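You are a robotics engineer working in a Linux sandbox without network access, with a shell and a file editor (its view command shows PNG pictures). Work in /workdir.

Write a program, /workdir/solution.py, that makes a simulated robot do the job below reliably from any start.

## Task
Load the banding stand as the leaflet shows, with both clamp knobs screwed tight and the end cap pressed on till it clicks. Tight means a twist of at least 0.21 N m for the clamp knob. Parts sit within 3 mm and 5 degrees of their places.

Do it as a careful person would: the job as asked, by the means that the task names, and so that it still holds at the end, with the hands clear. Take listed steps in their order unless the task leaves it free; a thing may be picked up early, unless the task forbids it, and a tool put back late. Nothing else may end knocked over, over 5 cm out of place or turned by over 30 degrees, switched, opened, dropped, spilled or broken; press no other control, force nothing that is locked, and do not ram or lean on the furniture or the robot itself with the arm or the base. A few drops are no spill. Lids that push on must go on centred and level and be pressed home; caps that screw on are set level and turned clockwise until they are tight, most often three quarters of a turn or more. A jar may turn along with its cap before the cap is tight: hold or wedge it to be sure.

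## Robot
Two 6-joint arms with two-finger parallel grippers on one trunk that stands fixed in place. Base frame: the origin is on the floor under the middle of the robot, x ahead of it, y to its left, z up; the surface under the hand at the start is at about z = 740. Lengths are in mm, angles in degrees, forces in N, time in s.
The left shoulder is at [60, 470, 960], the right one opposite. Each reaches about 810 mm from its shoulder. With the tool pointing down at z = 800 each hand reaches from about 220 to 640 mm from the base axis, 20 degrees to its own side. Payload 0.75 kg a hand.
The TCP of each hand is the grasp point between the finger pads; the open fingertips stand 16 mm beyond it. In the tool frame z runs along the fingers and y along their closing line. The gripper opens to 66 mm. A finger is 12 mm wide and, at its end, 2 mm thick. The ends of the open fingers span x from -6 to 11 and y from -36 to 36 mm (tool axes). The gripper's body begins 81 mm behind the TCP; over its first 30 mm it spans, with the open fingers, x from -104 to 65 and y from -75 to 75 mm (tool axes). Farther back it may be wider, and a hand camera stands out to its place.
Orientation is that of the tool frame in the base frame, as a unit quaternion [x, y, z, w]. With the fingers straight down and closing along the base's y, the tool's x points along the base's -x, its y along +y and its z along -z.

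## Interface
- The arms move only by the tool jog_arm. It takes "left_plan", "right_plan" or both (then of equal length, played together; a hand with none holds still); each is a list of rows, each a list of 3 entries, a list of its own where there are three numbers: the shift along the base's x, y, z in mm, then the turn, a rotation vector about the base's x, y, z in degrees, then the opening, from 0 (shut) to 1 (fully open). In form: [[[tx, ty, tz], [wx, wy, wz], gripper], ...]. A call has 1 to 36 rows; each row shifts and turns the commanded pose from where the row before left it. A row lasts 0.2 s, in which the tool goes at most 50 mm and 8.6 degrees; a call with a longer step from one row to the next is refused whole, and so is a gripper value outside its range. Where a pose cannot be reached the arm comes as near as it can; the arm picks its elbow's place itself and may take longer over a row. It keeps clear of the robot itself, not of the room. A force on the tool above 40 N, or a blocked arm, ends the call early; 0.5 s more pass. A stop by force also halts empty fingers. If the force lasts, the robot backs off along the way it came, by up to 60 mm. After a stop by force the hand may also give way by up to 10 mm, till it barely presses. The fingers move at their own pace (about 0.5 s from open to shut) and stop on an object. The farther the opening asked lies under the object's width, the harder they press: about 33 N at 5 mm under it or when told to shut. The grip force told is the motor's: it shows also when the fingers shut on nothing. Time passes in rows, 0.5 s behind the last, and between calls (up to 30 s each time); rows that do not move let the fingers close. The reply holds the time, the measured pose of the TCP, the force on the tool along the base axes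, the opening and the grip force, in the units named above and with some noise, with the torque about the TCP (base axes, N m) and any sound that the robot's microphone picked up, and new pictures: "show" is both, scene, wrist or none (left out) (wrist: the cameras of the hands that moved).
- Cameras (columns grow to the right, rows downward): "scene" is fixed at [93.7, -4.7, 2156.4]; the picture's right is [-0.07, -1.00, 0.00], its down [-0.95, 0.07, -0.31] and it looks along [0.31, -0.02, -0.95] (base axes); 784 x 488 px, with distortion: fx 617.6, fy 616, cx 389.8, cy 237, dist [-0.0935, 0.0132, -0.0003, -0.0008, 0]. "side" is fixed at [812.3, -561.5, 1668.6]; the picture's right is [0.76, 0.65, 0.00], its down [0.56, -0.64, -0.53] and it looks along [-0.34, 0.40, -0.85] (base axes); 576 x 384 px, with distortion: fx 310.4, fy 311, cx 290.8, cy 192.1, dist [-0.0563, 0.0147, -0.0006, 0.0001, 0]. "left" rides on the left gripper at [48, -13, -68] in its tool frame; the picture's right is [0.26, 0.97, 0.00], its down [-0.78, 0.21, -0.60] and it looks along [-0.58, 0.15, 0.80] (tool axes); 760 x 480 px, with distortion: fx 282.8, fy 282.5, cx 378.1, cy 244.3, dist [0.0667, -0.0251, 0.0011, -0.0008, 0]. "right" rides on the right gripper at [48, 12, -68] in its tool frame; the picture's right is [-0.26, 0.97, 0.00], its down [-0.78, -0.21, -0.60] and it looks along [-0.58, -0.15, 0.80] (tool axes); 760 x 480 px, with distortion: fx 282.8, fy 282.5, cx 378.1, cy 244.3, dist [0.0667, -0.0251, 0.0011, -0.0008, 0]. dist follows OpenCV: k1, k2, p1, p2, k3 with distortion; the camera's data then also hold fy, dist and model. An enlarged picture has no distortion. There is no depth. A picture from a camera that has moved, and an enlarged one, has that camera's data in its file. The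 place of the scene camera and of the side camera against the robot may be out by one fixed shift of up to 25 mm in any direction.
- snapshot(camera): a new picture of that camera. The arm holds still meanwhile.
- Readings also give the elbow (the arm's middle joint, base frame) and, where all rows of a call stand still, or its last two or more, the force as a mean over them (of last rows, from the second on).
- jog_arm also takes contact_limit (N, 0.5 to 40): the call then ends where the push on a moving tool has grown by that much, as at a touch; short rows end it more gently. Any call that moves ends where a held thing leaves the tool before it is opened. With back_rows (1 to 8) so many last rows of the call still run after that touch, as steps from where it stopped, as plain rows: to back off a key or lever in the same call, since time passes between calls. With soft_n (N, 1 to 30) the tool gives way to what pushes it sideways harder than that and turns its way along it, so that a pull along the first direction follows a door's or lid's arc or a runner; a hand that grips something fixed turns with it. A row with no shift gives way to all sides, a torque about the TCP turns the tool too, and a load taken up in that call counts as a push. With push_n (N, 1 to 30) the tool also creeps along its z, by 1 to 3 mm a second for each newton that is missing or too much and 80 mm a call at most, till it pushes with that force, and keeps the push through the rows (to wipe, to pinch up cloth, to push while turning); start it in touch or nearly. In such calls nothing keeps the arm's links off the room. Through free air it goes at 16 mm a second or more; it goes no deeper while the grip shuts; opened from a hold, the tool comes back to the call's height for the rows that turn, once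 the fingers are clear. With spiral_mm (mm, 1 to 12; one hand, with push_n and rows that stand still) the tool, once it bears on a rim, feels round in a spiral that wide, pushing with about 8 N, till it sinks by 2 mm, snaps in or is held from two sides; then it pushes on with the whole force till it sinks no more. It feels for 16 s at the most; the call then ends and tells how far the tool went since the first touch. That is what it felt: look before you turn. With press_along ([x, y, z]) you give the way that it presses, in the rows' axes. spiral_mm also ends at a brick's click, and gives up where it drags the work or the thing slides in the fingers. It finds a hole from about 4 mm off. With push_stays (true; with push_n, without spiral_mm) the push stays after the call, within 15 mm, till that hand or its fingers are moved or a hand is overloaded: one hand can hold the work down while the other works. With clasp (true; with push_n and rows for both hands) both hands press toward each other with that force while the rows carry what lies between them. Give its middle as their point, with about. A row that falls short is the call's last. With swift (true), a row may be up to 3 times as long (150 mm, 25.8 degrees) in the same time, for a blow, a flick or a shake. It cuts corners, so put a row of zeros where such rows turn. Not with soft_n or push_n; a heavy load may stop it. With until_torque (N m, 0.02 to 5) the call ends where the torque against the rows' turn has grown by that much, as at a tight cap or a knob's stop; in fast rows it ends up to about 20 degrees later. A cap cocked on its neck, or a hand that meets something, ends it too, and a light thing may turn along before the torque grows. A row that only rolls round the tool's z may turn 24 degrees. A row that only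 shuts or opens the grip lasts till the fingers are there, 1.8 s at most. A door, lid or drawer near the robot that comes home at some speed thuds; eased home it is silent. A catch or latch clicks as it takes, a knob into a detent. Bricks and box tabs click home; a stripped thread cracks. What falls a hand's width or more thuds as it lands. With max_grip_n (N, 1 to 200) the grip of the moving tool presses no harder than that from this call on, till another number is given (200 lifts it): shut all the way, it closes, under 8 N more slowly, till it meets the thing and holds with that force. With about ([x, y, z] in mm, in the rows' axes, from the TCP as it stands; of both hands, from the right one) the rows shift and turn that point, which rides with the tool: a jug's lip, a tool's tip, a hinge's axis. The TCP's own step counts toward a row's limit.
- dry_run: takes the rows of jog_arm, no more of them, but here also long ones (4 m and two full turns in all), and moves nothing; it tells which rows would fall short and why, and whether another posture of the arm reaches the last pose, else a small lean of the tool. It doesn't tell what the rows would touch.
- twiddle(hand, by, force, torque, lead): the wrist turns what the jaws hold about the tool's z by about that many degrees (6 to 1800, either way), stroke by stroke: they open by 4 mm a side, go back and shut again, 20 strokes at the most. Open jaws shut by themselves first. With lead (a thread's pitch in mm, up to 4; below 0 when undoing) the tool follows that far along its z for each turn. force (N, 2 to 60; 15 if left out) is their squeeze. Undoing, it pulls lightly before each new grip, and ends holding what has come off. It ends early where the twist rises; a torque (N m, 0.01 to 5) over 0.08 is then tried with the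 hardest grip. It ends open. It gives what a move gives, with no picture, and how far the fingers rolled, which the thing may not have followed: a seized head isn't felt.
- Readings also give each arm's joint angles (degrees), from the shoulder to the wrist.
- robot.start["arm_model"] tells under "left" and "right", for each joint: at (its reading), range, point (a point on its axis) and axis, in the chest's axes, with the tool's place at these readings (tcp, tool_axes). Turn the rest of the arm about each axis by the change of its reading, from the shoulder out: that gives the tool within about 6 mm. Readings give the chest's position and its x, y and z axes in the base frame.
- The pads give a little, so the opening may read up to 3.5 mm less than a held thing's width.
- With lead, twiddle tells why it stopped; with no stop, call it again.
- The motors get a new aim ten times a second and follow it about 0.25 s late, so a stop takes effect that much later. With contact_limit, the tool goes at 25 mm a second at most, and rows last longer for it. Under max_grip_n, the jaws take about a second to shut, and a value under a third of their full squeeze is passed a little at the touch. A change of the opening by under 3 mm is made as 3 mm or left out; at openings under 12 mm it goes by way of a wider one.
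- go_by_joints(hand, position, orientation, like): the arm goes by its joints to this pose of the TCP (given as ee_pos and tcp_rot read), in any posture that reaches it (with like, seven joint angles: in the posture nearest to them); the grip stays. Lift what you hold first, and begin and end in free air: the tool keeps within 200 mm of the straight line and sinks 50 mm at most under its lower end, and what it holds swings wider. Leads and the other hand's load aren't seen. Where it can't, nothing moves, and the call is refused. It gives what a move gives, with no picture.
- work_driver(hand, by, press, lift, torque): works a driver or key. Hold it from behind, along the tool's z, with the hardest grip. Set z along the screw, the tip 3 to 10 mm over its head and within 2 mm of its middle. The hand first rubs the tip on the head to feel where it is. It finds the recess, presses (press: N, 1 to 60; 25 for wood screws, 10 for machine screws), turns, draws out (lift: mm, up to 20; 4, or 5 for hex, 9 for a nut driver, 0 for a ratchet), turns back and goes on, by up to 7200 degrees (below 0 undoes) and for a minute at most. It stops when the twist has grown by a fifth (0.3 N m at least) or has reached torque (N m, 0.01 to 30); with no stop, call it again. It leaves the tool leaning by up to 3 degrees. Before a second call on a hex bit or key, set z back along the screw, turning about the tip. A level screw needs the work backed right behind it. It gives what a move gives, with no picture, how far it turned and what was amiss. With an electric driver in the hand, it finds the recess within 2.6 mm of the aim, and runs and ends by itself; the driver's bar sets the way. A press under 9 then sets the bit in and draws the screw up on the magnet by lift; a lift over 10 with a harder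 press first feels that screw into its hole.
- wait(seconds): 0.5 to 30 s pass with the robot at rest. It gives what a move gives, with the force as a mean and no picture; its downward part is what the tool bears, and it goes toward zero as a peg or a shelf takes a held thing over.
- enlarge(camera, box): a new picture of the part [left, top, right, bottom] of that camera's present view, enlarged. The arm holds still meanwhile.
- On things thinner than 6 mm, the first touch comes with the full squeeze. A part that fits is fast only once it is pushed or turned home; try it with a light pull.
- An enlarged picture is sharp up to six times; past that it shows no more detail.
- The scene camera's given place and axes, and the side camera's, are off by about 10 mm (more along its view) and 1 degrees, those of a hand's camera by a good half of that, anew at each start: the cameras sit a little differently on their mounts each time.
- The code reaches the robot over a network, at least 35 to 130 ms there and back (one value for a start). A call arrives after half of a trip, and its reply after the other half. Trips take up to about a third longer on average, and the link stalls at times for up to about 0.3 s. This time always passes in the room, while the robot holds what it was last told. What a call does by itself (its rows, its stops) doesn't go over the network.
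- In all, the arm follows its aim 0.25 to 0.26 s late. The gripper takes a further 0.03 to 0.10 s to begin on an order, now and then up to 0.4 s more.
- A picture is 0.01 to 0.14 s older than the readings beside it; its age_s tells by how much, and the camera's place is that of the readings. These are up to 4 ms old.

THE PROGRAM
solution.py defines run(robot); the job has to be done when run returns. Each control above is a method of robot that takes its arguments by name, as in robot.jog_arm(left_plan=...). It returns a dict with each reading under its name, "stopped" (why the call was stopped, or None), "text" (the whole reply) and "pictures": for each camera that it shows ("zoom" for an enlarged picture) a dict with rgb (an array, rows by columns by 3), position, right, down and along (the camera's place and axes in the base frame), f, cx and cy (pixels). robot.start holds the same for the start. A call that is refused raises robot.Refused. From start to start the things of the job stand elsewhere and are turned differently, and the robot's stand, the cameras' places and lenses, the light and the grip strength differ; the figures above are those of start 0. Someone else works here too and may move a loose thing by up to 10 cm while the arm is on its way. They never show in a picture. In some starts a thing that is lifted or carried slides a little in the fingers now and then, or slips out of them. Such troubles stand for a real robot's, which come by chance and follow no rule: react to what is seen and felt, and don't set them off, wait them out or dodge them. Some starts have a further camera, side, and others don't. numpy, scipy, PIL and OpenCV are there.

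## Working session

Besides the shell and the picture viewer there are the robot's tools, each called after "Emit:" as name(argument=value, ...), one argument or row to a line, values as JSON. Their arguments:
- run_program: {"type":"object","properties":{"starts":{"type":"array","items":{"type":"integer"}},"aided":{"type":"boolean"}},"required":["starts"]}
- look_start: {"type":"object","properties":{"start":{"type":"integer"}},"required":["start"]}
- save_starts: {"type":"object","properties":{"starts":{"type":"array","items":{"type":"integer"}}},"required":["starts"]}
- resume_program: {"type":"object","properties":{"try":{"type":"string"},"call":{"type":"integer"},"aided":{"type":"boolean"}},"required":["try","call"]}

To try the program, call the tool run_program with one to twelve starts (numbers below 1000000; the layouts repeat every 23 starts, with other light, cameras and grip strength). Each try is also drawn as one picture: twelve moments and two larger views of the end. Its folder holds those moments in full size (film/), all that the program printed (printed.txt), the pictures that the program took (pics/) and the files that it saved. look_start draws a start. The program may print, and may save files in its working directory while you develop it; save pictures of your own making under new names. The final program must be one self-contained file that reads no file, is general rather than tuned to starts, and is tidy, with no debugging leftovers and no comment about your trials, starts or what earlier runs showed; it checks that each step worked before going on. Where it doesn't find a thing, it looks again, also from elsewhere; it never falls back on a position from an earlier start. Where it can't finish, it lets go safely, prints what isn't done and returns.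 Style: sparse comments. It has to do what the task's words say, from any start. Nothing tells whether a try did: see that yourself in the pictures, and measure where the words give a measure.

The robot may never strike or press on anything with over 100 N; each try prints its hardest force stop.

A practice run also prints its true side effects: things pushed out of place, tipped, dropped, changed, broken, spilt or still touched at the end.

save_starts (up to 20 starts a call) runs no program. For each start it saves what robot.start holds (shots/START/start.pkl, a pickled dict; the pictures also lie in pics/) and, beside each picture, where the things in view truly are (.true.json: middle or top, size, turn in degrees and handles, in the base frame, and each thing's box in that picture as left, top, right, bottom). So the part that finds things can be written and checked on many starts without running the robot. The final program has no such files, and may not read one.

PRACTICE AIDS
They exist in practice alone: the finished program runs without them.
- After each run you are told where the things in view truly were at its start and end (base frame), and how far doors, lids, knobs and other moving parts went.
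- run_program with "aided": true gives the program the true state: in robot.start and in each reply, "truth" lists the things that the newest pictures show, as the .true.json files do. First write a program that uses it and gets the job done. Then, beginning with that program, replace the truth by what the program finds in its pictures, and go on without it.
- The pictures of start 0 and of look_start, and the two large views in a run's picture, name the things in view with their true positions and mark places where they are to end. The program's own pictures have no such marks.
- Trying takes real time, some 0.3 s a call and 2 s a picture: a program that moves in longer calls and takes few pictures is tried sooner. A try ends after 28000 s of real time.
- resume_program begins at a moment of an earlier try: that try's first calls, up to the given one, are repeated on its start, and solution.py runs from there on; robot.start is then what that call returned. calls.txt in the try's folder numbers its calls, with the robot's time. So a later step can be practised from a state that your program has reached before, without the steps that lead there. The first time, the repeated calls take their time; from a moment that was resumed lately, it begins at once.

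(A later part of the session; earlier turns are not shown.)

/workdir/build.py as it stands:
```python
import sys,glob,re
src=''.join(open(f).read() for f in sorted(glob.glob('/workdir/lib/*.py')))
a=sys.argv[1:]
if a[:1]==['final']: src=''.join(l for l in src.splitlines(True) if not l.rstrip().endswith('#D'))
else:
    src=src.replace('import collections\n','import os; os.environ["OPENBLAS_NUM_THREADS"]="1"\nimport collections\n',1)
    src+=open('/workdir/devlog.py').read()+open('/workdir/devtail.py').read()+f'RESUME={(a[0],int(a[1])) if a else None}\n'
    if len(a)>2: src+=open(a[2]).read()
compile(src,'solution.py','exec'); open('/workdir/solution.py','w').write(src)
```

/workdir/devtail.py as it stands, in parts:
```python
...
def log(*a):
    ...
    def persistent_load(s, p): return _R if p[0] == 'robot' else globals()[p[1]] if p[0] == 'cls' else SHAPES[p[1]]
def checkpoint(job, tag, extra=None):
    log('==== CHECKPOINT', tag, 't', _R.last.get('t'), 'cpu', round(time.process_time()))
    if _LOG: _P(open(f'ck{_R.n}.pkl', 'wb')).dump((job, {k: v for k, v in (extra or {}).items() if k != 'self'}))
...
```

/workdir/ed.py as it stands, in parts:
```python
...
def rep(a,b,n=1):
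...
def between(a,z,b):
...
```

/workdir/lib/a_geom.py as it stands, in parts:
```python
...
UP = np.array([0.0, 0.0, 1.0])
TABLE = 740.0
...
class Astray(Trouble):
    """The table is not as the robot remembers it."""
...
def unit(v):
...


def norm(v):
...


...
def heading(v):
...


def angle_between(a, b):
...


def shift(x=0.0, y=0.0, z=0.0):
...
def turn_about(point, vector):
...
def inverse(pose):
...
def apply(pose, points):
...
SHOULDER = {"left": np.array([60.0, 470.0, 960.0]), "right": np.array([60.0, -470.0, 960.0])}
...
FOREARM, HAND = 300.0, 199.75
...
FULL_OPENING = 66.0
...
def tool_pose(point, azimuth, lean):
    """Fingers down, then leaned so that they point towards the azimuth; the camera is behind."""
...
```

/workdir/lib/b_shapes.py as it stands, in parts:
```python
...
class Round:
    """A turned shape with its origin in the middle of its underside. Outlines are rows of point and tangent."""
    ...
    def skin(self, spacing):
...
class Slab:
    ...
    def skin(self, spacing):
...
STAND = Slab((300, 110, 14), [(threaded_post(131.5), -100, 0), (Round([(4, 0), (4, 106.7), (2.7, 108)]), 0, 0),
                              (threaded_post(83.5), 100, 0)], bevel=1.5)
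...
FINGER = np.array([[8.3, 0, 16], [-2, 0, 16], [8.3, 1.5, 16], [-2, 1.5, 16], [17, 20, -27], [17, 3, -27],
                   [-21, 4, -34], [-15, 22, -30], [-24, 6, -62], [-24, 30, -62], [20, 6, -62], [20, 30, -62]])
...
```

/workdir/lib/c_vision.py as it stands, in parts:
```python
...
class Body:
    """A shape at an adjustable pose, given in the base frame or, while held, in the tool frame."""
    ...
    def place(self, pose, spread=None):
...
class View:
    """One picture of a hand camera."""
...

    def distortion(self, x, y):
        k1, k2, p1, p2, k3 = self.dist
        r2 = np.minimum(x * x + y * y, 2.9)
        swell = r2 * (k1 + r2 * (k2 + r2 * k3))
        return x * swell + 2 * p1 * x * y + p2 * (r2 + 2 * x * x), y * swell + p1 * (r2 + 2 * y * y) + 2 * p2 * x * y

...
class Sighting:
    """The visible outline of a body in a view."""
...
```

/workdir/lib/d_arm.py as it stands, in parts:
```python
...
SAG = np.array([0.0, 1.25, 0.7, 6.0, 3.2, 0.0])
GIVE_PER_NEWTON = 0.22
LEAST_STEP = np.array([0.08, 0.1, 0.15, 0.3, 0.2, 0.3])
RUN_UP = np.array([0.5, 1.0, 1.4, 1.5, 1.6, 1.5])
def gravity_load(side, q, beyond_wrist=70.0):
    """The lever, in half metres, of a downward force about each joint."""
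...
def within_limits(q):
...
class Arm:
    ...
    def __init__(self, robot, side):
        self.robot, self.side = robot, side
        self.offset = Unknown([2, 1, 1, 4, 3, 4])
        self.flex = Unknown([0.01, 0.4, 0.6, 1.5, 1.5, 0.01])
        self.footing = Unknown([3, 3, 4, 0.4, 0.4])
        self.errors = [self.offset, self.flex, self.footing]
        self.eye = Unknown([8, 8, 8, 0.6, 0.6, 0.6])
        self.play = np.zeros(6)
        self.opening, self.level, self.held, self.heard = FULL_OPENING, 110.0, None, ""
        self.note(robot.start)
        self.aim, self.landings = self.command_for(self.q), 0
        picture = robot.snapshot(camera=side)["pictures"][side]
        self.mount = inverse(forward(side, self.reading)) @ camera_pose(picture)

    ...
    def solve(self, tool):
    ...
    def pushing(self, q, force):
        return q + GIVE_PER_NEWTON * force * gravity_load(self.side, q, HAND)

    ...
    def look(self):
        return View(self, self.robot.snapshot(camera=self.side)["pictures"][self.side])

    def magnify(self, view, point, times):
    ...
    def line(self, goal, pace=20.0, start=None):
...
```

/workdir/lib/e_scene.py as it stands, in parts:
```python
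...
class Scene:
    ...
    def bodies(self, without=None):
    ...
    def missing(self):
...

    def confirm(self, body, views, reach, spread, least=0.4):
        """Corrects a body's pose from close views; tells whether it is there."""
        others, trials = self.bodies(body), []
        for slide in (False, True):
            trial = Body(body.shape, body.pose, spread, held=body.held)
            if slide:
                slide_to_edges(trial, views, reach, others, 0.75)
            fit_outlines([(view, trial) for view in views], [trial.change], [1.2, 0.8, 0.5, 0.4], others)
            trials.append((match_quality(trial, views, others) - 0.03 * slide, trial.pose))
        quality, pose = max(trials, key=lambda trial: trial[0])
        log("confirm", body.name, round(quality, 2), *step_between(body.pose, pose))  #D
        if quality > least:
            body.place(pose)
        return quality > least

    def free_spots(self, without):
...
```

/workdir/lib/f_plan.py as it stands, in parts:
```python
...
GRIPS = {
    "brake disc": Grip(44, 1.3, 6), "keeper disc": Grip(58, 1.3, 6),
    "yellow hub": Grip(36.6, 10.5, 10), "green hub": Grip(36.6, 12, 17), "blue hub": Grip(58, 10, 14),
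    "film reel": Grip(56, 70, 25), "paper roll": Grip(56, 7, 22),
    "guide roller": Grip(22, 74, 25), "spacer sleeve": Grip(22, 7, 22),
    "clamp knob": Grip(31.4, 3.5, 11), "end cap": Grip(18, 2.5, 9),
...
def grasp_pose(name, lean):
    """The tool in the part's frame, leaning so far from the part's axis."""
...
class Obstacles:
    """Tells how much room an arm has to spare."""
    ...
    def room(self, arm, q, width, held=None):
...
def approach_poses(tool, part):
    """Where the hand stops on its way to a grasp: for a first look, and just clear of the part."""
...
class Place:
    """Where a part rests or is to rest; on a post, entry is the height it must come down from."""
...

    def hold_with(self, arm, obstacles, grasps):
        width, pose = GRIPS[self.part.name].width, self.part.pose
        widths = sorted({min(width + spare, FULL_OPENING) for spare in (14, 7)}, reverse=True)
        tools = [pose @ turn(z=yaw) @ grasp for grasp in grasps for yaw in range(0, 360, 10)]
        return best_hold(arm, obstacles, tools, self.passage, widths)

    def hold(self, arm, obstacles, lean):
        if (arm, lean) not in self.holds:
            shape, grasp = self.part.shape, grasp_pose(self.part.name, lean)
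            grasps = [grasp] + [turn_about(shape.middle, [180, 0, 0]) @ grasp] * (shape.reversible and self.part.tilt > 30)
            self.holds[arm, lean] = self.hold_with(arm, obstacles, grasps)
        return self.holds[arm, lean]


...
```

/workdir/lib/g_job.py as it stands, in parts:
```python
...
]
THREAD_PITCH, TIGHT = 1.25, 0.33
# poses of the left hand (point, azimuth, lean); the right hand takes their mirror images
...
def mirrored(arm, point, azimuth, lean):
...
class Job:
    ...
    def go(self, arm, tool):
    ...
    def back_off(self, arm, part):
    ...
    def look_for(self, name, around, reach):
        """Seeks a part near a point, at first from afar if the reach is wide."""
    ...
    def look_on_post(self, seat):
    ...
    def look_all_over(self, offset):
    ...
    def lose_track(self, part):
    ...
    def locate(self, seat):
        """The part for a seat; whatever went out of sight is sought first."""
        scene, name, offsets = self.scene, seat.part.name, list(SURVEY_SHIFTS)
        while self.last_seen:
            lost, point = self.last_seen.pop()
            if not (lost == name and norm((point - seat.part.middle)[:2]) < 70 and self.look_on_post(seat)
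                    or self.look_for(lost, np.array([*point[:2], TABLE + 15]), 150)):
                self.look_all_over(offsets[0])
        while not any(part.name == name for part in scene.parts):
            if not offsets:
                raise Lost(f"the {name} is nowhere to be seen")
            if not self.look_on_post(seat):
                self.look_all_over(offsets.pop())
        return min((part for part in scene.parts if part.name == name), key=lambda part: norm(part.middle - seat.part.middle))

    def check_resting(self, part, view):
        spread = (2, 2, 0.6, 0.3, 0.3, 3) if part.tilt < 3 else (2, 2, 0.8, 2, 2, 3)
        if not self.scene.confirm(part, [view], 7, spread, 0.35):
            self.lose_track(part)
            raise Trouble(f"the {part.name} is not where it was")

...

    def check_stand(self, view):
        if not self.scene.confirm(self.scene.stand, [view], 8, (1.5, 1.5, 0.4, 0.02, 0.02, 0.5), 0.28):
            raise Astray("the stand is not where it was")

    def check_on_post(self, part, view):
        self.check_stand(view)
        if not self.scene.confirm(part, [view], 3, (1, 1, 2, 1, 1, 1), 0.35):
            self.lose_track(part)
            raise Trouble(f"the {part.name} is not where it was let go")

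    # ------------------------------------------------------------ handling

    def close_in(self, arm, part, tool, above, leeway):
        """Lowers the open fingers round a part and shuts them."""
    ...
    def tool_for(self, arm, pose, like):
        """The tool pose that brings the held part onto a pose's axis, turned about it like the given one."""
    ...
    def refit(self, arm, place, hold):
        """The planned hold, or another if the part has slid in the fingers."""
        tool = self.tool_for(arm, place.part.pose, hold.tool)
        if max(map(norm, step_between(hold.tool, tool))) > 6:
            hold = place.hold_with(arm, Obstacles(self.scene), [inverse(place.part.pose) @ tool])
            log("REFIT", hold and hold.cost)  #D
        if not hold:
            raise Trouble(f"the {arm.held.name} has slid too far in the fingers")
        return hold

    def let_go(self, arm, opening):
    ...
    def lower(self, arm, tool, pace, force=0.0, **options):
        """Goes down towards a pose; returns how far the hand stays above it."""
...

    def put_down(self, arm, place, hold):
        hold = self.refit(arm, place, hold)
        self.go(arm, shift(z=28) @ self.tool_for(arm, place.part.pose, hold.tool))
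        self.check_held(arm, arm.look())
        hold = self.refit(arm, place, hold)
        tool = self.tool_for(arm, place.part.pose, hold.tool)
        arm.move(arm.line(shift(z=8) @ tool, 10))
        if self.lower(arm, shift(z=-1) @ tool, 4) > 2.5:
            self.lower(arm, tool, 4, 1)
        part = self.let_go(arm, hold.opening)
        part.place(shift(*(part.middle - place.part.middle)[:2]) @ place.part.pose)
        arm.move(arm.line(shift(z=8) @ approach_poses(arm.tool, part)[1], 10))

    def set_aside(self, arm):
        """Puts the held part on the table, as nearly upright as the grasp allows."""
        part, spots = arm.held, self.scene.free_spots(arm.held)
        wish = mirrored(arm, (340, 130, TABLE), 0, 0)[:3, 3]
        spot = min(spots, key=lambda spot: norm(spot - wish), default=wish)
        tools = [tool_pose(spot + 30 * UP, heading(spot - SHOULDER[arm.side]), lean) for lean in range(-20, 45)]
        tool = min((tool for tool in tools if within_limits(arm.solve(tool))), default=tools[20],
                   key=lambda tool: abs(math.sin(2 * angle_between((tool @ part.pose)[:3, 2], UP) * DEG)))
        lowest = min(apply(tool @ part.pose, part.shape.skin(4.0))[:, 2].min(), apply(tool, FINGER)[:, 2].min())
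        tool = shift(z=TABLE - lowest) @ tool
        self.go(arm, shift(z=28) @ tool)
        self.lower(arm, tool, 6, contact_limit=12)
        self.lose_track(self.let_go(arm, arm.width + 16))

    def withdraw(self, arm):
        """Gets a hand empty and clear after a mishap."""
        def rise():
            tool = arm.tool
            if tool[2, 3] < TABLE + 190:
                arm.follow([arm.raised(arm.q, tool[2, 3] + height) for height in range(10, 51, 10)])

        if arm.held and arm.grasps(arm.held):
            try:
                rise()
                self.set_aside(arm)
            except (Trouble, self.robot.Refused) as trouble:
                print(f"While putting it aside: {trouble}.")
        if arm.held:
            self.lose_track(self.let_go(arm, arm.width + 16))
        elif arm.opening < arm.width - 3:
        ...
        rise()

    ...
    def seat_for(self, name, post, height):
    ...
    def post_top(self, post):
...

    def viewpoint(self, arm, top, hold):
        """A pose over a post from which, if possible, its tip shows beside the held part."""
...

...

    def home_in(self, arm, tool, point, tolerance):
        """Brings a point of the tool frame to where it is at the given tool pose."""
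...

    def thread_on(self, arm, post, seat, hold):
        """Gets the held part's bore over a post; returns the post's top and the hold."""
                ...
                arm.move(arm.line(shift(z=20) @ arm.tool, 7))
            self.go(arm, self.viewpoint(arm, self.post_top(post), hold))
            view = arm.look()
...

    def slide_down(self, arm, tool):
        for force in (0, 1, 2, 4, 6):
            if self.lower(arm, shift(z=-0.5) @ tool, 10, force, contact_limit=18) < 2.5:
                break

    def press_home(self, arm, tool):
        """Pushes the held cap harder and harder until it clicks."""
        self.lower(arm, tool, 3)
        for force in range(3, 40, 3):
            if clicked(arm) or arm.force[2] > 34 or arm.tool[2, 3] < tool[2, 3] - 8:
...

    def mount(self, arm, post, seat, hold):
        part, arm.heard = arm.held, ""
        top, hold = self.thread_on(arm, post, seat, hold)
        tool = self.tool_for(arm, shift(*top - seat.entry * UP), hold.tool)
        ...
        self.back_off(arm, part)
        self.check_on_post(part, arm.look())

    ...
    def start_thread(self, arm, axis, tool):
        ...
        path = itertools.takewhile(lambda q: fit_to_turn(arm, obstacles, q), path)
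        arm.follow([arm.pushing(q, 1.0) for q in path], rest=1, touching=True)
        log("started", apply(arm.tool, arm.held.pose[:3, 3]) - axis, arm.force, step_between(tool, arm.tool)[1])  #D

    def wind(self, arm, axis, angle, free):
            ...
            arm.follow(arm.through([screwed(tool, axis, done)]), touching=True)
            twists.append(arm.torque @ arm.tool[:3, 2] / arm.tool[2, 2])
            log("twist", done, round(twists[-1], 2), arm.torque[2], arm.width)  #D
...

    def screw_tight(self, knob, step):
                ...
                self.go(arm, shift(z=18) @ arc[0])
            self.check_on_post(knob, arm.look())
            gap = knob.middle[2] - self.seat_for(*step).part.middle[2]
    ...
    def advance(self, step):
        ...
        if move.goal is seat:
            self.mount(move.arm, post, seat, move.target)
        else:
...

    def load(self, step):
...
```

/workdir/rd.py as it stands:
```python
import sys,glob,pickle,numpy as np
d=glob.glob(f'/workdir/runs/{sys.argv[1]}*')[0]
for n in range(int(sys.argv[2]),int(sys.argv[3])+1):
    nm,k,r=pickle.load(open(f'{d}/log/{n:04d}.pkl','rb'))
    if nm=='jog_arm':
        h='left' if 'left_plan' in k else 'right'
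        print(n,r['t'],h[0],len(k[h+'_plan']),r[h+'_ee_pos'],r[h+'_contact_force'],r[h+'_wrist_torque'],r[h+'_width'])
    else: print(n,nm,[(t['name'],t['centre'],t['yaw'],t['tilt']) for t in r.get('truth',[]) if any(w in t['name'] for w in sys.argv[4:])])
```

```bash
cd /workdir && cat ed.py && cp -r lib old/lib_018 && python - <<'E'
from ed import *
rep('lib/d_arm.py','GIVE_PER_NEWTON = 0.22\n','STIFFNESS = np.array([0.75, 4.6, 4.0, 0.18, 0.65, 0.18])  # N m per degree\n')
rep('lib/d_arm.py','return q + GIVE_PER_NEWTON * force * gravity_load(self.side, q, HAND)','return q + force * 0.5 * gravity_load(self.side, q, HAND) / STIFFNESS')
rep('lib/d_arm.py','''        return View(self, self.robot.snapshot(camera=self.side)["pictures"][self.side])
''','''        self.view = View(self, self.robot.snapshot(camera=self.side)["pictures"][self.side])
        return self.view
''')
rep('lib/d_arm.py','''        self.opening, self.level, self.held, self.heard = FULL_OPENING, 110.0, None, ""
''','''        self.opening, self.level, self.heard = FULL_OPENING, 110.0, ""
        self.held = self.view = None
''')
rep('lib/c_vision.py','''    def distortion(self, x, y):''','''    def imagined_from(self, tool):
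        view = copy.copy(self)
        view.tool, view.pose = tool, tool @ self.lens
        return view

    def distortion(self, x, y):''')
rep('lib/e_scene.py','''    def confirm(self, body, views, reach, spread, least=0.4):
        """Corrects a body's pose from close views; tells whether it is there."""
        others, trials = self.bodies(body), []
        for slide in (False, True):
            trial = Body(body.shape, body.pose, spread, held=body.held)
''','''    def confirm(self, body, views, reach, spread, least, others=None, or_at=()):
        """Corrects a body's pose from close views; tells whether it is there."""
        others, trials = others or self.bodies(body), []
        for pose, slide in itertools.product([body.pose, *or_at], (False, True)):
            trial = Body(body.shape, pose, spread, held=body.held)
''')
g='lib/g_job.py'
rep(g,'''            if not (lost == name and norm((point - seat.part.middle)[:2]) < 70 and self.look_on_post(seat)
                    or self.look_for(lost, np.array([*point[:2], TABLE + 15]), 150)):
                self.look_all_over(offsets[0])
''','''            if lost not in scene.missing():
                continue
            if lost == name and norm((point - seat.part.middle)[:2]) < 70 and self.look_on_post(seat):
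                continue
            if not self.look_for(lost, np.array([*point[:2], TABLE + 15]), 150):
                self.look_all_over(offsets[0])
''')
rep(g,'''        if not self.scene.confirm(part, [view], 7, spread, 0.35):
            self.lose_track(part)''','''        if not self.scene.confirm(part, [view], 7 if part.tilt < 60 else 20, spread, 0.35):
            self.lose_track(part)''')
rep(g,'''    def check_stand(self, view):
        if not self.scene.confirm(self.scene.stand, [view], 8, (1.5, 1.5, 0.4, 0.02, 0.02, 0.5), 0.28):
            raise Astray("the stand is not where it was")

    def check_on_post(self, part, view):
        self.check_stand(view)
        if not self.scene.confirm(part, [view], 3, (1, 1, 2, 1, 1, 1), 0.35):
''','''    def check_stand(self, view):
        """Corrects the stand's pose if enough of it is in sight; tells whether it was."""
        scene = self.scene
        if Sighting(view, scene.stand, scene.bodies()).share < 0.12:
            return False
        if not scene.confirm(scene.stand, [view], 8, (1.5, 1.5, 0.4, 0.02, 0.02, 0.5), 0.28):
            raise Astray("the stand is not where it was")
        return True

    def check_on_post(self, part, step, view):
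        self.check_stand(view)
        if not self.scene.confirm(part, [view], 3, (1, 1, 2, 1, 1, 1), 0.4, or_at=[self.seat_for(*step).part.pose]):
''')
between(g,'    def viewpoint(self','    def home_in(','''    def post_tip(self, post):
        """The top of a post as a body of its own, and the bodies that may hide it."""
        stand, pin = self.scene.stand, STAND.pins[post][0]
        tip = Round([(r, max(z - pin.height + TIP, 0)) for r, z in pin.profile])
        others = [Body(shape, stand.pose @ shift(*at)) for shape, at in stand.shape.pins if shape is not stand.shape.pins[post][0]]
        return Body(tip, shift(*self.post_top(post) - TIP * UP)), others + self.scene.parts

    def viewpoint(self, arm, post, hold):
        """A pose over a post from which its tip and the stand show beside the held part."""
        scene, obstacles, options = self.scene, Obstacles(self.scene), []
        tip, others = self.post_tip(post)
        surroundings = Body(Round([(8, TIP / 2), (8, TIP + 4)]), tip.pose)
        hover = shift(z=24) @ self.tool_for(arm, shift(*self.post_top(post)), hold.tool) @ shift(z=-18)
        ahead = unit(hover[:3, 0] * [-1, -1, 0])
        for offset in itertools.product((-75, -50, -25, 0, 12, 24), (-36, -18, 0, 18, 36), (0, 15, 30)):
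            move = np.array(offset) @ [ahead, np.cross(UP, ahead), UP]
            view = arm.view.imagined_from(shift(*move) @ hover)
            worth = Sighting(view, surroundings, others).share + 3 * min(0.2, Sighting(view, scene.stand, scene.parts).share)
            options.append((norm(move) / 140 - worth, move))
        for _, move in sorted(options, key=lambda option: option[0]):
            postures = [arm.solve(shift(*share * move) @ hover) for share in (1, 0.5)]
            if all(within_limits(q) and obstacles.room(arm, q, arm.width, arm.held) > 4 for q in postures):
                log("viewpoint", move, round(-_, 2))  #D
                return shift(*move) @ hover
        return hover

    def aim_at_post(self, arm, post, view):
        """Where the post's top is, as this arm sees it from here."""
        sure = self.check_stand(view)
        tip, others = self.post_tip(post)
        spread = (0.7, 0.7, 0.4, 0.01, 0.01, 0.01) if sure else (2, 2, 0.3, 0.01, 0.01, 0.01)
        seen = self.scene.confirm(tip, [arm.magnify(view, tip.middle, 3)], 1.5 if sure else 6, spread, 0.4, others)
        if not (seen or sure):
            raise Astray("the post is not where it was")
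        return tip.middle + TIP / 2 * UP

''')
rep(g,'self.go(arm, self.viewpoint(arm, self.post_top(post), hold))','self.go(arm, self.viewpoint(arm, post, hold))')
rep(g,'THREAD_PITCH, TIGHT = 1.25, 0.33','TIP, THREAD_PITCH, TIGHT = 25.0, 1.25, 0.38')
between(g,'    def slide_down(self','    def press_home(','''    def slide_down(self, arm, tool):
        """Lowers the held part along its post in short stages, so that a jam builds up little force."""
        height = arm.tool[2, 3] - tool[2, 3]
        for above in np.linspace(height, -0.5, math.ceil(height / 24) + 1)[1:]:
            if all(self.lower(arm, shift(z=above) @ tool, 8, force) > 7 for force in (0, 3, 6, 10)):
                break

''')
rep(g,'for force in range(3, 40, 3):','for force in range(4, 41, 4):')
rep(g,'''    def mount(self, arm, post, seat, hold):
        part, arm.heard = arm.held, ""
        top, hold = self.thread_on(arm, post, seat, hold)''','''    def mount(self, arm, step, seat, hold):
        part, arm.heard = arm.held, ""
        top, hold = self.thread_on(arm, step[1], seat, hold)''')
rep(g,'self.check_on_post(part, arm.look())','self.check_on_post(part, step, arm.look())')
s=open(g).read().replace('self.check_on_post(knob, arm.look())','self.check_on_post(knob, step, arm.look())'); open(g,'w').write(s)
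rep(g,'self.mount(move.arm, post, seat, move.target)','self.mount(move.arm, step, seat, move.target)')
rep(g,'arm.pushing(q, 1.0)','arm.pushing(q, 1.8)')
rep(g,'            self.lower(arm, tool, 4, 1)\n','            self.lower(arm, tool, 4, 2)\n')
rep(g,'twists.append(arm.torque @ arm.tool[:3, 2] / arm.tool[2, 2])','twists.append((arm.torque @ arm.tool[:3, 2] / arm.tool[2, 2] + arm.torque[2]) / 2)')
between(g,'    def set_aside(self','    def withdraw(','''    def set_aside(self, arm):
        """Puts the held part on the table, upright if the grasp allows."""
        def tilt(tool):
            return angle_between((tool @ part.pose)[:3, 2], UP)

        part, spots = arm.held, self.scene.free_spots(arm.held)
        wish = mirrored(arm, (340, 130, TABLE), 0, 0)[:3, 3]
        spot = min(spots, key=lambda spot: norm(spot - wish), default=wish)
        tools = [tool_pose(spot + 30 * UP, heading(spot - SHOULDER[arm.side]), lean) for lean in range(-20, 50)]
        tool = min((tool for tool in tools if within_limits(arm.solve(tool))), default=tools[20],
                   key=lambda tool: min(tilt(tool), 8 + abs(tilt(tool) - 90), 182 - tilt(tool)))
        lowest = min(apply(tool @ part.pose, part.shape.skin(4.0))[:, 2].min(), apply(tool, FINGER)[:, 2].min())
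        tool = shift(*(spot - apply(tool, part.middle))[:2], TABLE - lowest) @ tool
        self.go(arm, shift(z=28) @ tool)
        arm.move(arm.line(shift(z=8) @ tool, 10))
        self.lower(arm, shift(z=-1) @ tool, 4)
        self.let_go(arm, arm.width + 16)
        self.back_off(arm, part)
        self.lose_track(part)

''')
E
sed -i 's/^def checkpoint(job, tag, extra=None):/def checkpoint(job, tag, extra=None):\n    for a in job.arms: a.view = None/' devtail.py; python build.py && python rd.py 018_start2 252 262 roller 2>&1 | cut -c1-200 | head -14
```

```text
import glob
def rep(a,b,n=1):
    hits=[f for f in glob.glob('/workdir/lib/*.py') if a in open(f).read()]
    assert len(hits)==1,(len(hits),a[:80])
    s=open(hits[0]).read(); assert n==0 or s.count(a)==n,(s.count(a),a[:80]); open(hits[0],'w').write(s.replace(a,b))
def between(a,z,b):
    hits=[f for f in glob.glob('/workdir/lib/*.py') if a in open(f).read()]
    assert len(hits)==1,(len(hits),a[:80])
    s=open(hits[0]).read(); assert s.count(a)==1,a; i=s.index(a); j=s.index(z,i+1) if z else len(s); open(hits[0],'w').write(s[:i]+b+s[j:])
252 snapshot [('guide roller', [543.0, 30.0, 953.0], -99.0, 0)]
253 425.9 l 16 [325.6, 135.5, 856.6] [3.2, -2.8, -2.0] [0.07, 0.09, -0.05] 20.2
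254 428.0 l 5 [325.7, 134.1, 831.4] [0.1, -0.2, 3.6] [0.13, 0.15, 0.02] 20.2
255 428.8 l 1 [325.9, 133.9, 831.4] [0.2, -0.8, 1.7] [0.06, 0.01, -0.04] 20.2
256 429.8 l 1 [325.6, 133.6, 831.4] [-0.4, -0.3, 0.2] [-0.08, -0.06, -0.03] 36.2
257 431.4 l 5 [325.8, 133.3, 882.3] [-0.4, -0.6, -1.3] [-0.11, -0.1, 0.01] 36.2
258 434.4 l 12 [247.4, 401.8, 1048.7] [2.5, -1.7, 0.9] [-0.06, -0.08, -0.02] 36.2
259 436.1 l 6 [257.8, 373.7, 1107.1] [-0.5, -0.2, -2.7] [-0.08, -0.06, -0.03] 65.9
260 snapshot [('guide roller', [334.0, 105.0, 750.0], -153.0, 90)]
261 439.4 l 13 [240.8, 113.7, 1109.9] [-1.4, 3.5, -2.3] [0.05, 0.08, 0.0] 0.0
262 snapshot [('guide roller', [334.0, 105.0, 750.0], -153.0, 90)]Traceback (most recent call last):
  File "<stdin>", line 2, in <module>
  File "/workdir/ed.py", line 4, in rep
    assert len(hits)==1,(len(hits),a[:80])
           ^^^^^^^^^^^^
AssertionError: (0, 'lib/d_arm.py')
```

```bash
cd /workdir && ls -t /tmp/bash_jobs.*/ | head -3; ls $(ls -td /tmp/bash_jobs.*/* | sed -n 2p); python - <<'E'
from dev import *
for n in (252,253,254,256,257):
    nm,k,e=load(f'runs/018_start2/log/{n:04d}.pkl')
    if 'left_tcp_rot' in e:
        R=Rotation.from_quat(e['left_tcp_rot']).as_matrix(); print(n,R[2],angle_between(R[:,2],-UP),e['left_ee_pos'])
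for n in (247,248,249,251):
    nm,k,e=load(f'runs/018_start2/log/{n:04d}.pkl')
    R=Rotation.from_quat(e['left_tcp_rot']).as_matrix(); print(n,R[2],angle_between(R[:,2],-UP),e['left_ee_pos'])
E
```

```text
5b4bc30c3c85
build.py
cal.pkl
dev.py
devlog.py
devtail.py
ed.py
fake.py
fin.py
lib
lint.py
m.py
mont.py
old
pics
plot.py
rd.py
runs
shots
sm.sh
snd.py
solution.py
src
start0
t1.py
t10.py
t11.py
t2.py
t3.py
t4.py
t5.py
t6.py
t7.py
t8.py
t9.py
v
x
253 [-0.38 -0.02 -0.93] 22.123115049590623 [325.6, 135.5, 856.6]
254 [-0.37 -0.02 -0.93] 22.012553779280164 [325.7, 134.1, 831.4]
256 [-0.38 -0.03 -0.93] 22.13828967151254 [325.6, 133.6, 831.4]
257 [-0.37 -0.03 -0.93] 22.040022916223066 [325.8, 133.3, 882.3]
247 [-0.6  -0.03 -0.8 ] 36.92830971998055 [594.2, 292.3, 839.7]
248 [-0.6  -0.03 -0.8 ] 36.92830971998055 [594.2, 292.4, 839.2]
249 [-0.6  -0.03 -0.8 ] 36.790896046795375 [593.9, 292.2, 869.9]
251 [-0.59 -0.03 -0.8 ] 36.504544020637994 [544.4, 30.9, 995.1]
```

```bash
cd /workdir && cat > x/e1.py <<'E'
from ed import *
rep('GIVE_PER_NEWTON = 0.22\n','STIFFNESS = np.array([0.75, 4.6, 4.0, 0.18, 0.65, 0.18])  # N m per degree\n')
rep('return q + GIVE_PER_NEWTON * force * gravity_load(self.side, q, HAND)','return q + force * 0.5 * gravity_load(self.side, q, HAND) / STIFFNESS')
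rep('''        return View(self, self.robot.snapshot(camera=self.side)["pictures"][self.side])
''','''        self.view = View(self, self.robot.snapshot(camera=self.side)["pictures"][self.side])
        return self.view
''')
rep('''        self.opening, self.level, self.held, self.heard = FULL_OPENING, 110.0, None, ""
''','''        self.opening, self.level, self.heard = FULL_OPENING, 110.0, ""
        self.held = self.view = None
''')
rep('''    def distortion(self, x, y):''','''    def imagined_from(self, tool):
        view = copy.copy(self)
        view.tool, view.pose = tool, tool @ self.lens
        return view

    def distortion(self, x, y):''')
rep('''    def confirm(self, body, views, reach, spread, least=0.4):
        """Corrects a body's pose from close views; tells whether it is there."""
        others, trials = self.bodies(body), []
        for slide in (False, True):
            trial = Body(body.shape, body.pose, spread, held=body.held)
''','''    def confirm(self, body, views, reach, spread, least, others=None, or_at=()):
        """Corrects a body's pose from close views; tells whether it is there."""
        others, trials = others or self.bodies(body), []
        for pose, slide in itertools.product([body.pose, *or_at], (False, True)):
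            trial = Body(body.shape, pose, spread, held=body.held)
''')
rep('''            if not (lost == name and norm((point - seat.part.middle)[:2]) < 70 and self.look_on_post(seat)
                    or self.look_for(lost, np.array([*point[:2], TABLE + 15]), 150)):
                self.look_all_over(offsets[0])
''','''            if lost not in scene.missing():
                continue
            if lost == name and norm((point - seat.part.middle)[:2]) < 70 and self.look_on_post(seat):
                continue
            if not self.look_for(lost, np.array([*point[:2], TABLE + 15]), 150):
                self.look_all_over(offsets[0])
''')
rep('''        if not self.scene.confirm(part, [view], 7, spread, 0.35):
            self.lose_track(part)''','''        if not self.scene.confirm(part, [view], 7 if part.tilt < 60 else 20, spread, 0.35):
            self.lose_track(part)''')
rep('''    def check_stand(self, view):
        if not self.scene.confirm(self.scene.stand, [view], 8, (1.5, 1.5, 0.4, 0.02, 0.02, 0.5), 0.28):
            raise Astray("the stand is not where it was")

    def check_on_post(self, part, view):
        self.check_stand(view)
        if not self.scene.confirm(part, [view], 3, (1, 1, 2, 1, 1, 1), 0.35):
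''','''    def check_stand(self, view):
        """Corrects the stand's pose if enough of it is in sight; tells whether it was."""
        scene = self.scene
        if Sighting(view, scene.stand, scene.parts).share < 0.12:
            return False
        if not scene.confirm(scene.stand, [view], 8, (1.5, 1.5, 0.4, 0.02, 0.02, 0.5), 0.28):
            raise Astray("the stand is not where it was")
        return True

    def check_on_post(self, part, step, view):
        self.check_stand(view)
        if not self.scene.confirm(part, [view], 3, (1, 1, 2, 1, 1, 1), 0.4, or_at=[self.seat_for(*step).part.pose]):
''')
between('    def viewpoint(self','    def home_in(','''    def post_tip(self, post):
        """The top of a post as a body of its own, and the bodies that may hide it."""
        stand, pin = self.scene.stand, STAND.pins[post][0]
        tip = Round([(r, max(z - pin.height + TIP, 0)) for r, z in pin.profile])
        others = [Body(shape, stand.pose @ shift(*at)) for i, (shape, at) in enumerate(stand.shape.pins) if i != post]
        return Body(tip, shift(*self.post_top(post) - TIP * UP), name="tip"), others + self.scene.parts

    def viewpoint(self, arm, post, hold):
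        """A pose over a post from which its tip and the stand show beside the held part."""
        scene, obstacles, options = self.scene, Obstacles(self.scene), []
        tip, others = self.post_tip(post)
        surroundings = Body(Round([(8, TIP / 2), (8, TIP + 4)]), tip.pose)
        hover = shift(z=24) @ self.tool_for(arm, shift(*self.post_top(post)), hold.tool) @ shift(z=-18)
        ahead = unit(hover[:3, 0] * [-1, -1, 0])
        for offset in itertools.product((-75, -50, -25, 0, 12, 24), (-36, -18, 0, 18, 36), (0, 15, 30)):
            move = np.array(offset) @ [ahead, np.cross(UP, ahead), UP]
            view = arm.view.imagined_from(shift(*move) @ hover)
            worth = Sighting(view, surroundings, others).share + 3 * min(0.2, Sighting(view, scene.stand, scene.parts).share)
            options.append((norm(move) / 140 - worth, move))
        for _, move in sorted(options, key=lambda option: option[0]):
            postures = [arm.solve(shift(*share * move) @ hover) for share in (1, 0.5)]
            if all(within_limits(q) and obstacles.room(arm, q, arm.width, arm.held) > 4 for q in postures):
                log("viewpoint", move, round(-_, 2))  #D
                return shift(*move) @ hover
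        return hover

    def aim_at_post(self, arm, post, view):
        """Where the post's top is, as this arm sees it from here."""
        sure = self.check_stand(view)
        tip, others = self.post_tip(post)
        spread = (0.7, 0.7, 0.4, 0.01, 0.01, 0.01) if sure else (2, 2, 0.3, 0.01, 0.01, 0.01)
        seen = self.scene.confirm(tip, [arm.magnify(view, tip.middle, 3)], 1.5 if sure else 6, spread, 0.4, others)
        if not (seen or sure):
            raise Astray("the post is not where it was")
        return tip.middle + TIP / 2 * UP

''')
rep('self.go(arm, self.viewpoint(arm, self.post_top(post), hold))','self.go(arm, self.viewpoint(arm, post, hold))')
rep('THREAD_PITCH, TIGHT = 1.25, 0.33','TIP, THREAD_PITCH, TIGHT = 25.0, 1.25, 0.38')
between('    def slide_down(self','    def press_home(','''    def slide_down(self, arm, tool):
        """Lowers the held part along its post in short stages, so that a jam builds up little force."""
        height = arm.tool[2, 3] - tool[2, 3]
        for above in np.linspace(height, -0.5, max(1, math.ceil(height / 24)) + 1)[1:]:
            if all(self.lower(arm, shift(z=above) @ tool, 8, force) > 7 for force in (0, 3, 6, 10)):
                break

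''')
rep('for force in range(3, 40, 3):','for force in range(4, 41, 4):')
rep('''    def mount(self, arm, post, seat, hold):
        part, arm.heard = arm.held, ""
        top, hold = self.thread_on(arm, post, seat, hold)''','''    def mount(self, arm, step, seat, hold):
        part, arm.heard = arm.held, ""
        top, hold = self.thread_on(arm, step[1], seat, hold)''')
rep('self.check_on_post(part, arm.look())','self.check_on_post(part, step, arm.look())')
rep('self.check_on_post(knob, arm.look())','self.check_on_post(knob, step, arm.look())',0)
rep('self.mount(move.arm, post, seat, move.target)','self.mount(move.arm, step, seat, move.target)')
rep('arm.pushing(q, 1.0)','arm.pushing(q, 1.8)')
rep('            self.lower(arm, tool, 4, 1)\n','            self.lower(arm, tool, 4, 2)\n')
rep('twists.append(arm.torque @ arm.tool[:3, 2] / arm.tool[2, 2])','twists.append((arm.torque @ arm.tool[:3, 2] / arm.tool[2, 2] + arm.torque[2]) / 2)')
between('    def set_aside(self','    def withdraw(','''    def set_aside(self, arm):
        """Puts the held part on the table, upright if the grasp allows."""
        part, obstacles = arm.held, Obstacles(self.scene)
        wish = mirrored(arm, (340, 100, TABLE), 0, 0)[:3, 3]
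        spots = sorted(self.scene.free_spots(part), key=lambda spot: norm(spot - wish)) or [wish]
        holds = (Place(part.name, shift(*spot)).hold_with(arm, obstacles, inverse(part.pose)) for spot in spots[:40:4])
        hold = next(filter(None, holds), None)
        tool = hold.tool if hold else tool_pose(spots[0], heading(spots[0] - SHOULDER[arm.side]), 0)
        lowest = min(apply(tool @ part.pose, part.shape.skin(4.0))[:, 2].min(), apply(tool, FINGER)[:, 2].min())
        tool = shift(z=TABLE - lowest) @ tool
        self.go(arm, shift(z=28) @ tool)
        self.set_down(arm, tool, arm.width + 16)
        self.lose_track(part)

''')
rep('''        tool = self.tool_for(arm, place.part.pose, hold.tool)
        arm.move(arm.line(shift(z=8) @ tool, 10))
        if self.lower(arm, shift(z=-1) @ tool, 4) > 2.5:
            self.lower(arm, tool, 4, 2)
        part = self.let_go(arm, hold.opening)
        part.place(shift(*(part.middle - place.part.middle)[:2]) @ place.part.pose)
        arm.move(arm.line(shift(z=8) @ approach_poses(arm.tool, part)[1], 10))
''','''        part = self.set_down(arm, self.tool_for(arm, place.part.pose, hold.tool), hold.opening)
        part.place(shift(*(part.middle - place.part.middle)[:2]) @ place.part.pose)
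''')
rep('''    def put_down(self, arm, place, hold):''','''    def set_down(self, arm, tool, opening):
        arm.move(arm.line(shift(z=8) @ tool, 10))
        if self.lower(arm, shift(z=-1) @ tool, 4) > 2.5:
            self.lower(arm, tool, 4, 2)
        part = self.let_go(arm, opening)
        arm.move(arm.line(shift(z=8) @ approach_poses(arm.tool, part)[1], 10))
        return part

    def put_down(self, arm, place, hold):''')
rep('''    def hold_with(self, arm, obstacles, grasps):
        width, pose = GRIPS[self.part.name].width, self.part.pose
''','''    def hold_with(self, arm, obstacles, grasp):
        width, pose, shape = GRIPS[self.part.name].width, self.part.pose, self.part.shape
        grasps = [grasp] + [turn_about(shape.middle, [180, 0, 0]) @ grasp] * shape.reversible
''')
rep('''            shape, grasp = self.part.shape, grasp_pose(self.part.name, lean)
            grasps = [grasp] + [turn_about(shape.middle, [180, 0, 0]) @ grasp] * (shape.reversible and self.part.tilt > 30)
            self.holds[arm, lean] = self.hold_with(arm, obstacles, grasps)
''','''            self.holds[arm, lean] = self.hold_with(arm, obstacles, grasp_pose(self.part.name, lean))
''')
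rep('[inverse(place.part.pose) @ tool])','inverse(place.part.pose) @ tool)')
E
PYTHONPATH=. python x/e1.py && python build.py && python lint.py 2>&1 | grep -v "unused local" | head
```

```text
undefined run experiment
unused Replay
unused tr
unused said
unused persistent_id
unused persistent_load
unused Replay
unused sys
unused tr
unused said
```

```bash
cd /workdir && df -h . | tail -1; du -sh runs; du -sh runs/018_start4/*/ 
```

```text
/dev/vda        252G  3.1G   79G   4% /
1.7G	runs
2.6M	runs/018_start4/film/
103M	runs/018_start4/log/
98M	runs/018_start4/pics/
```

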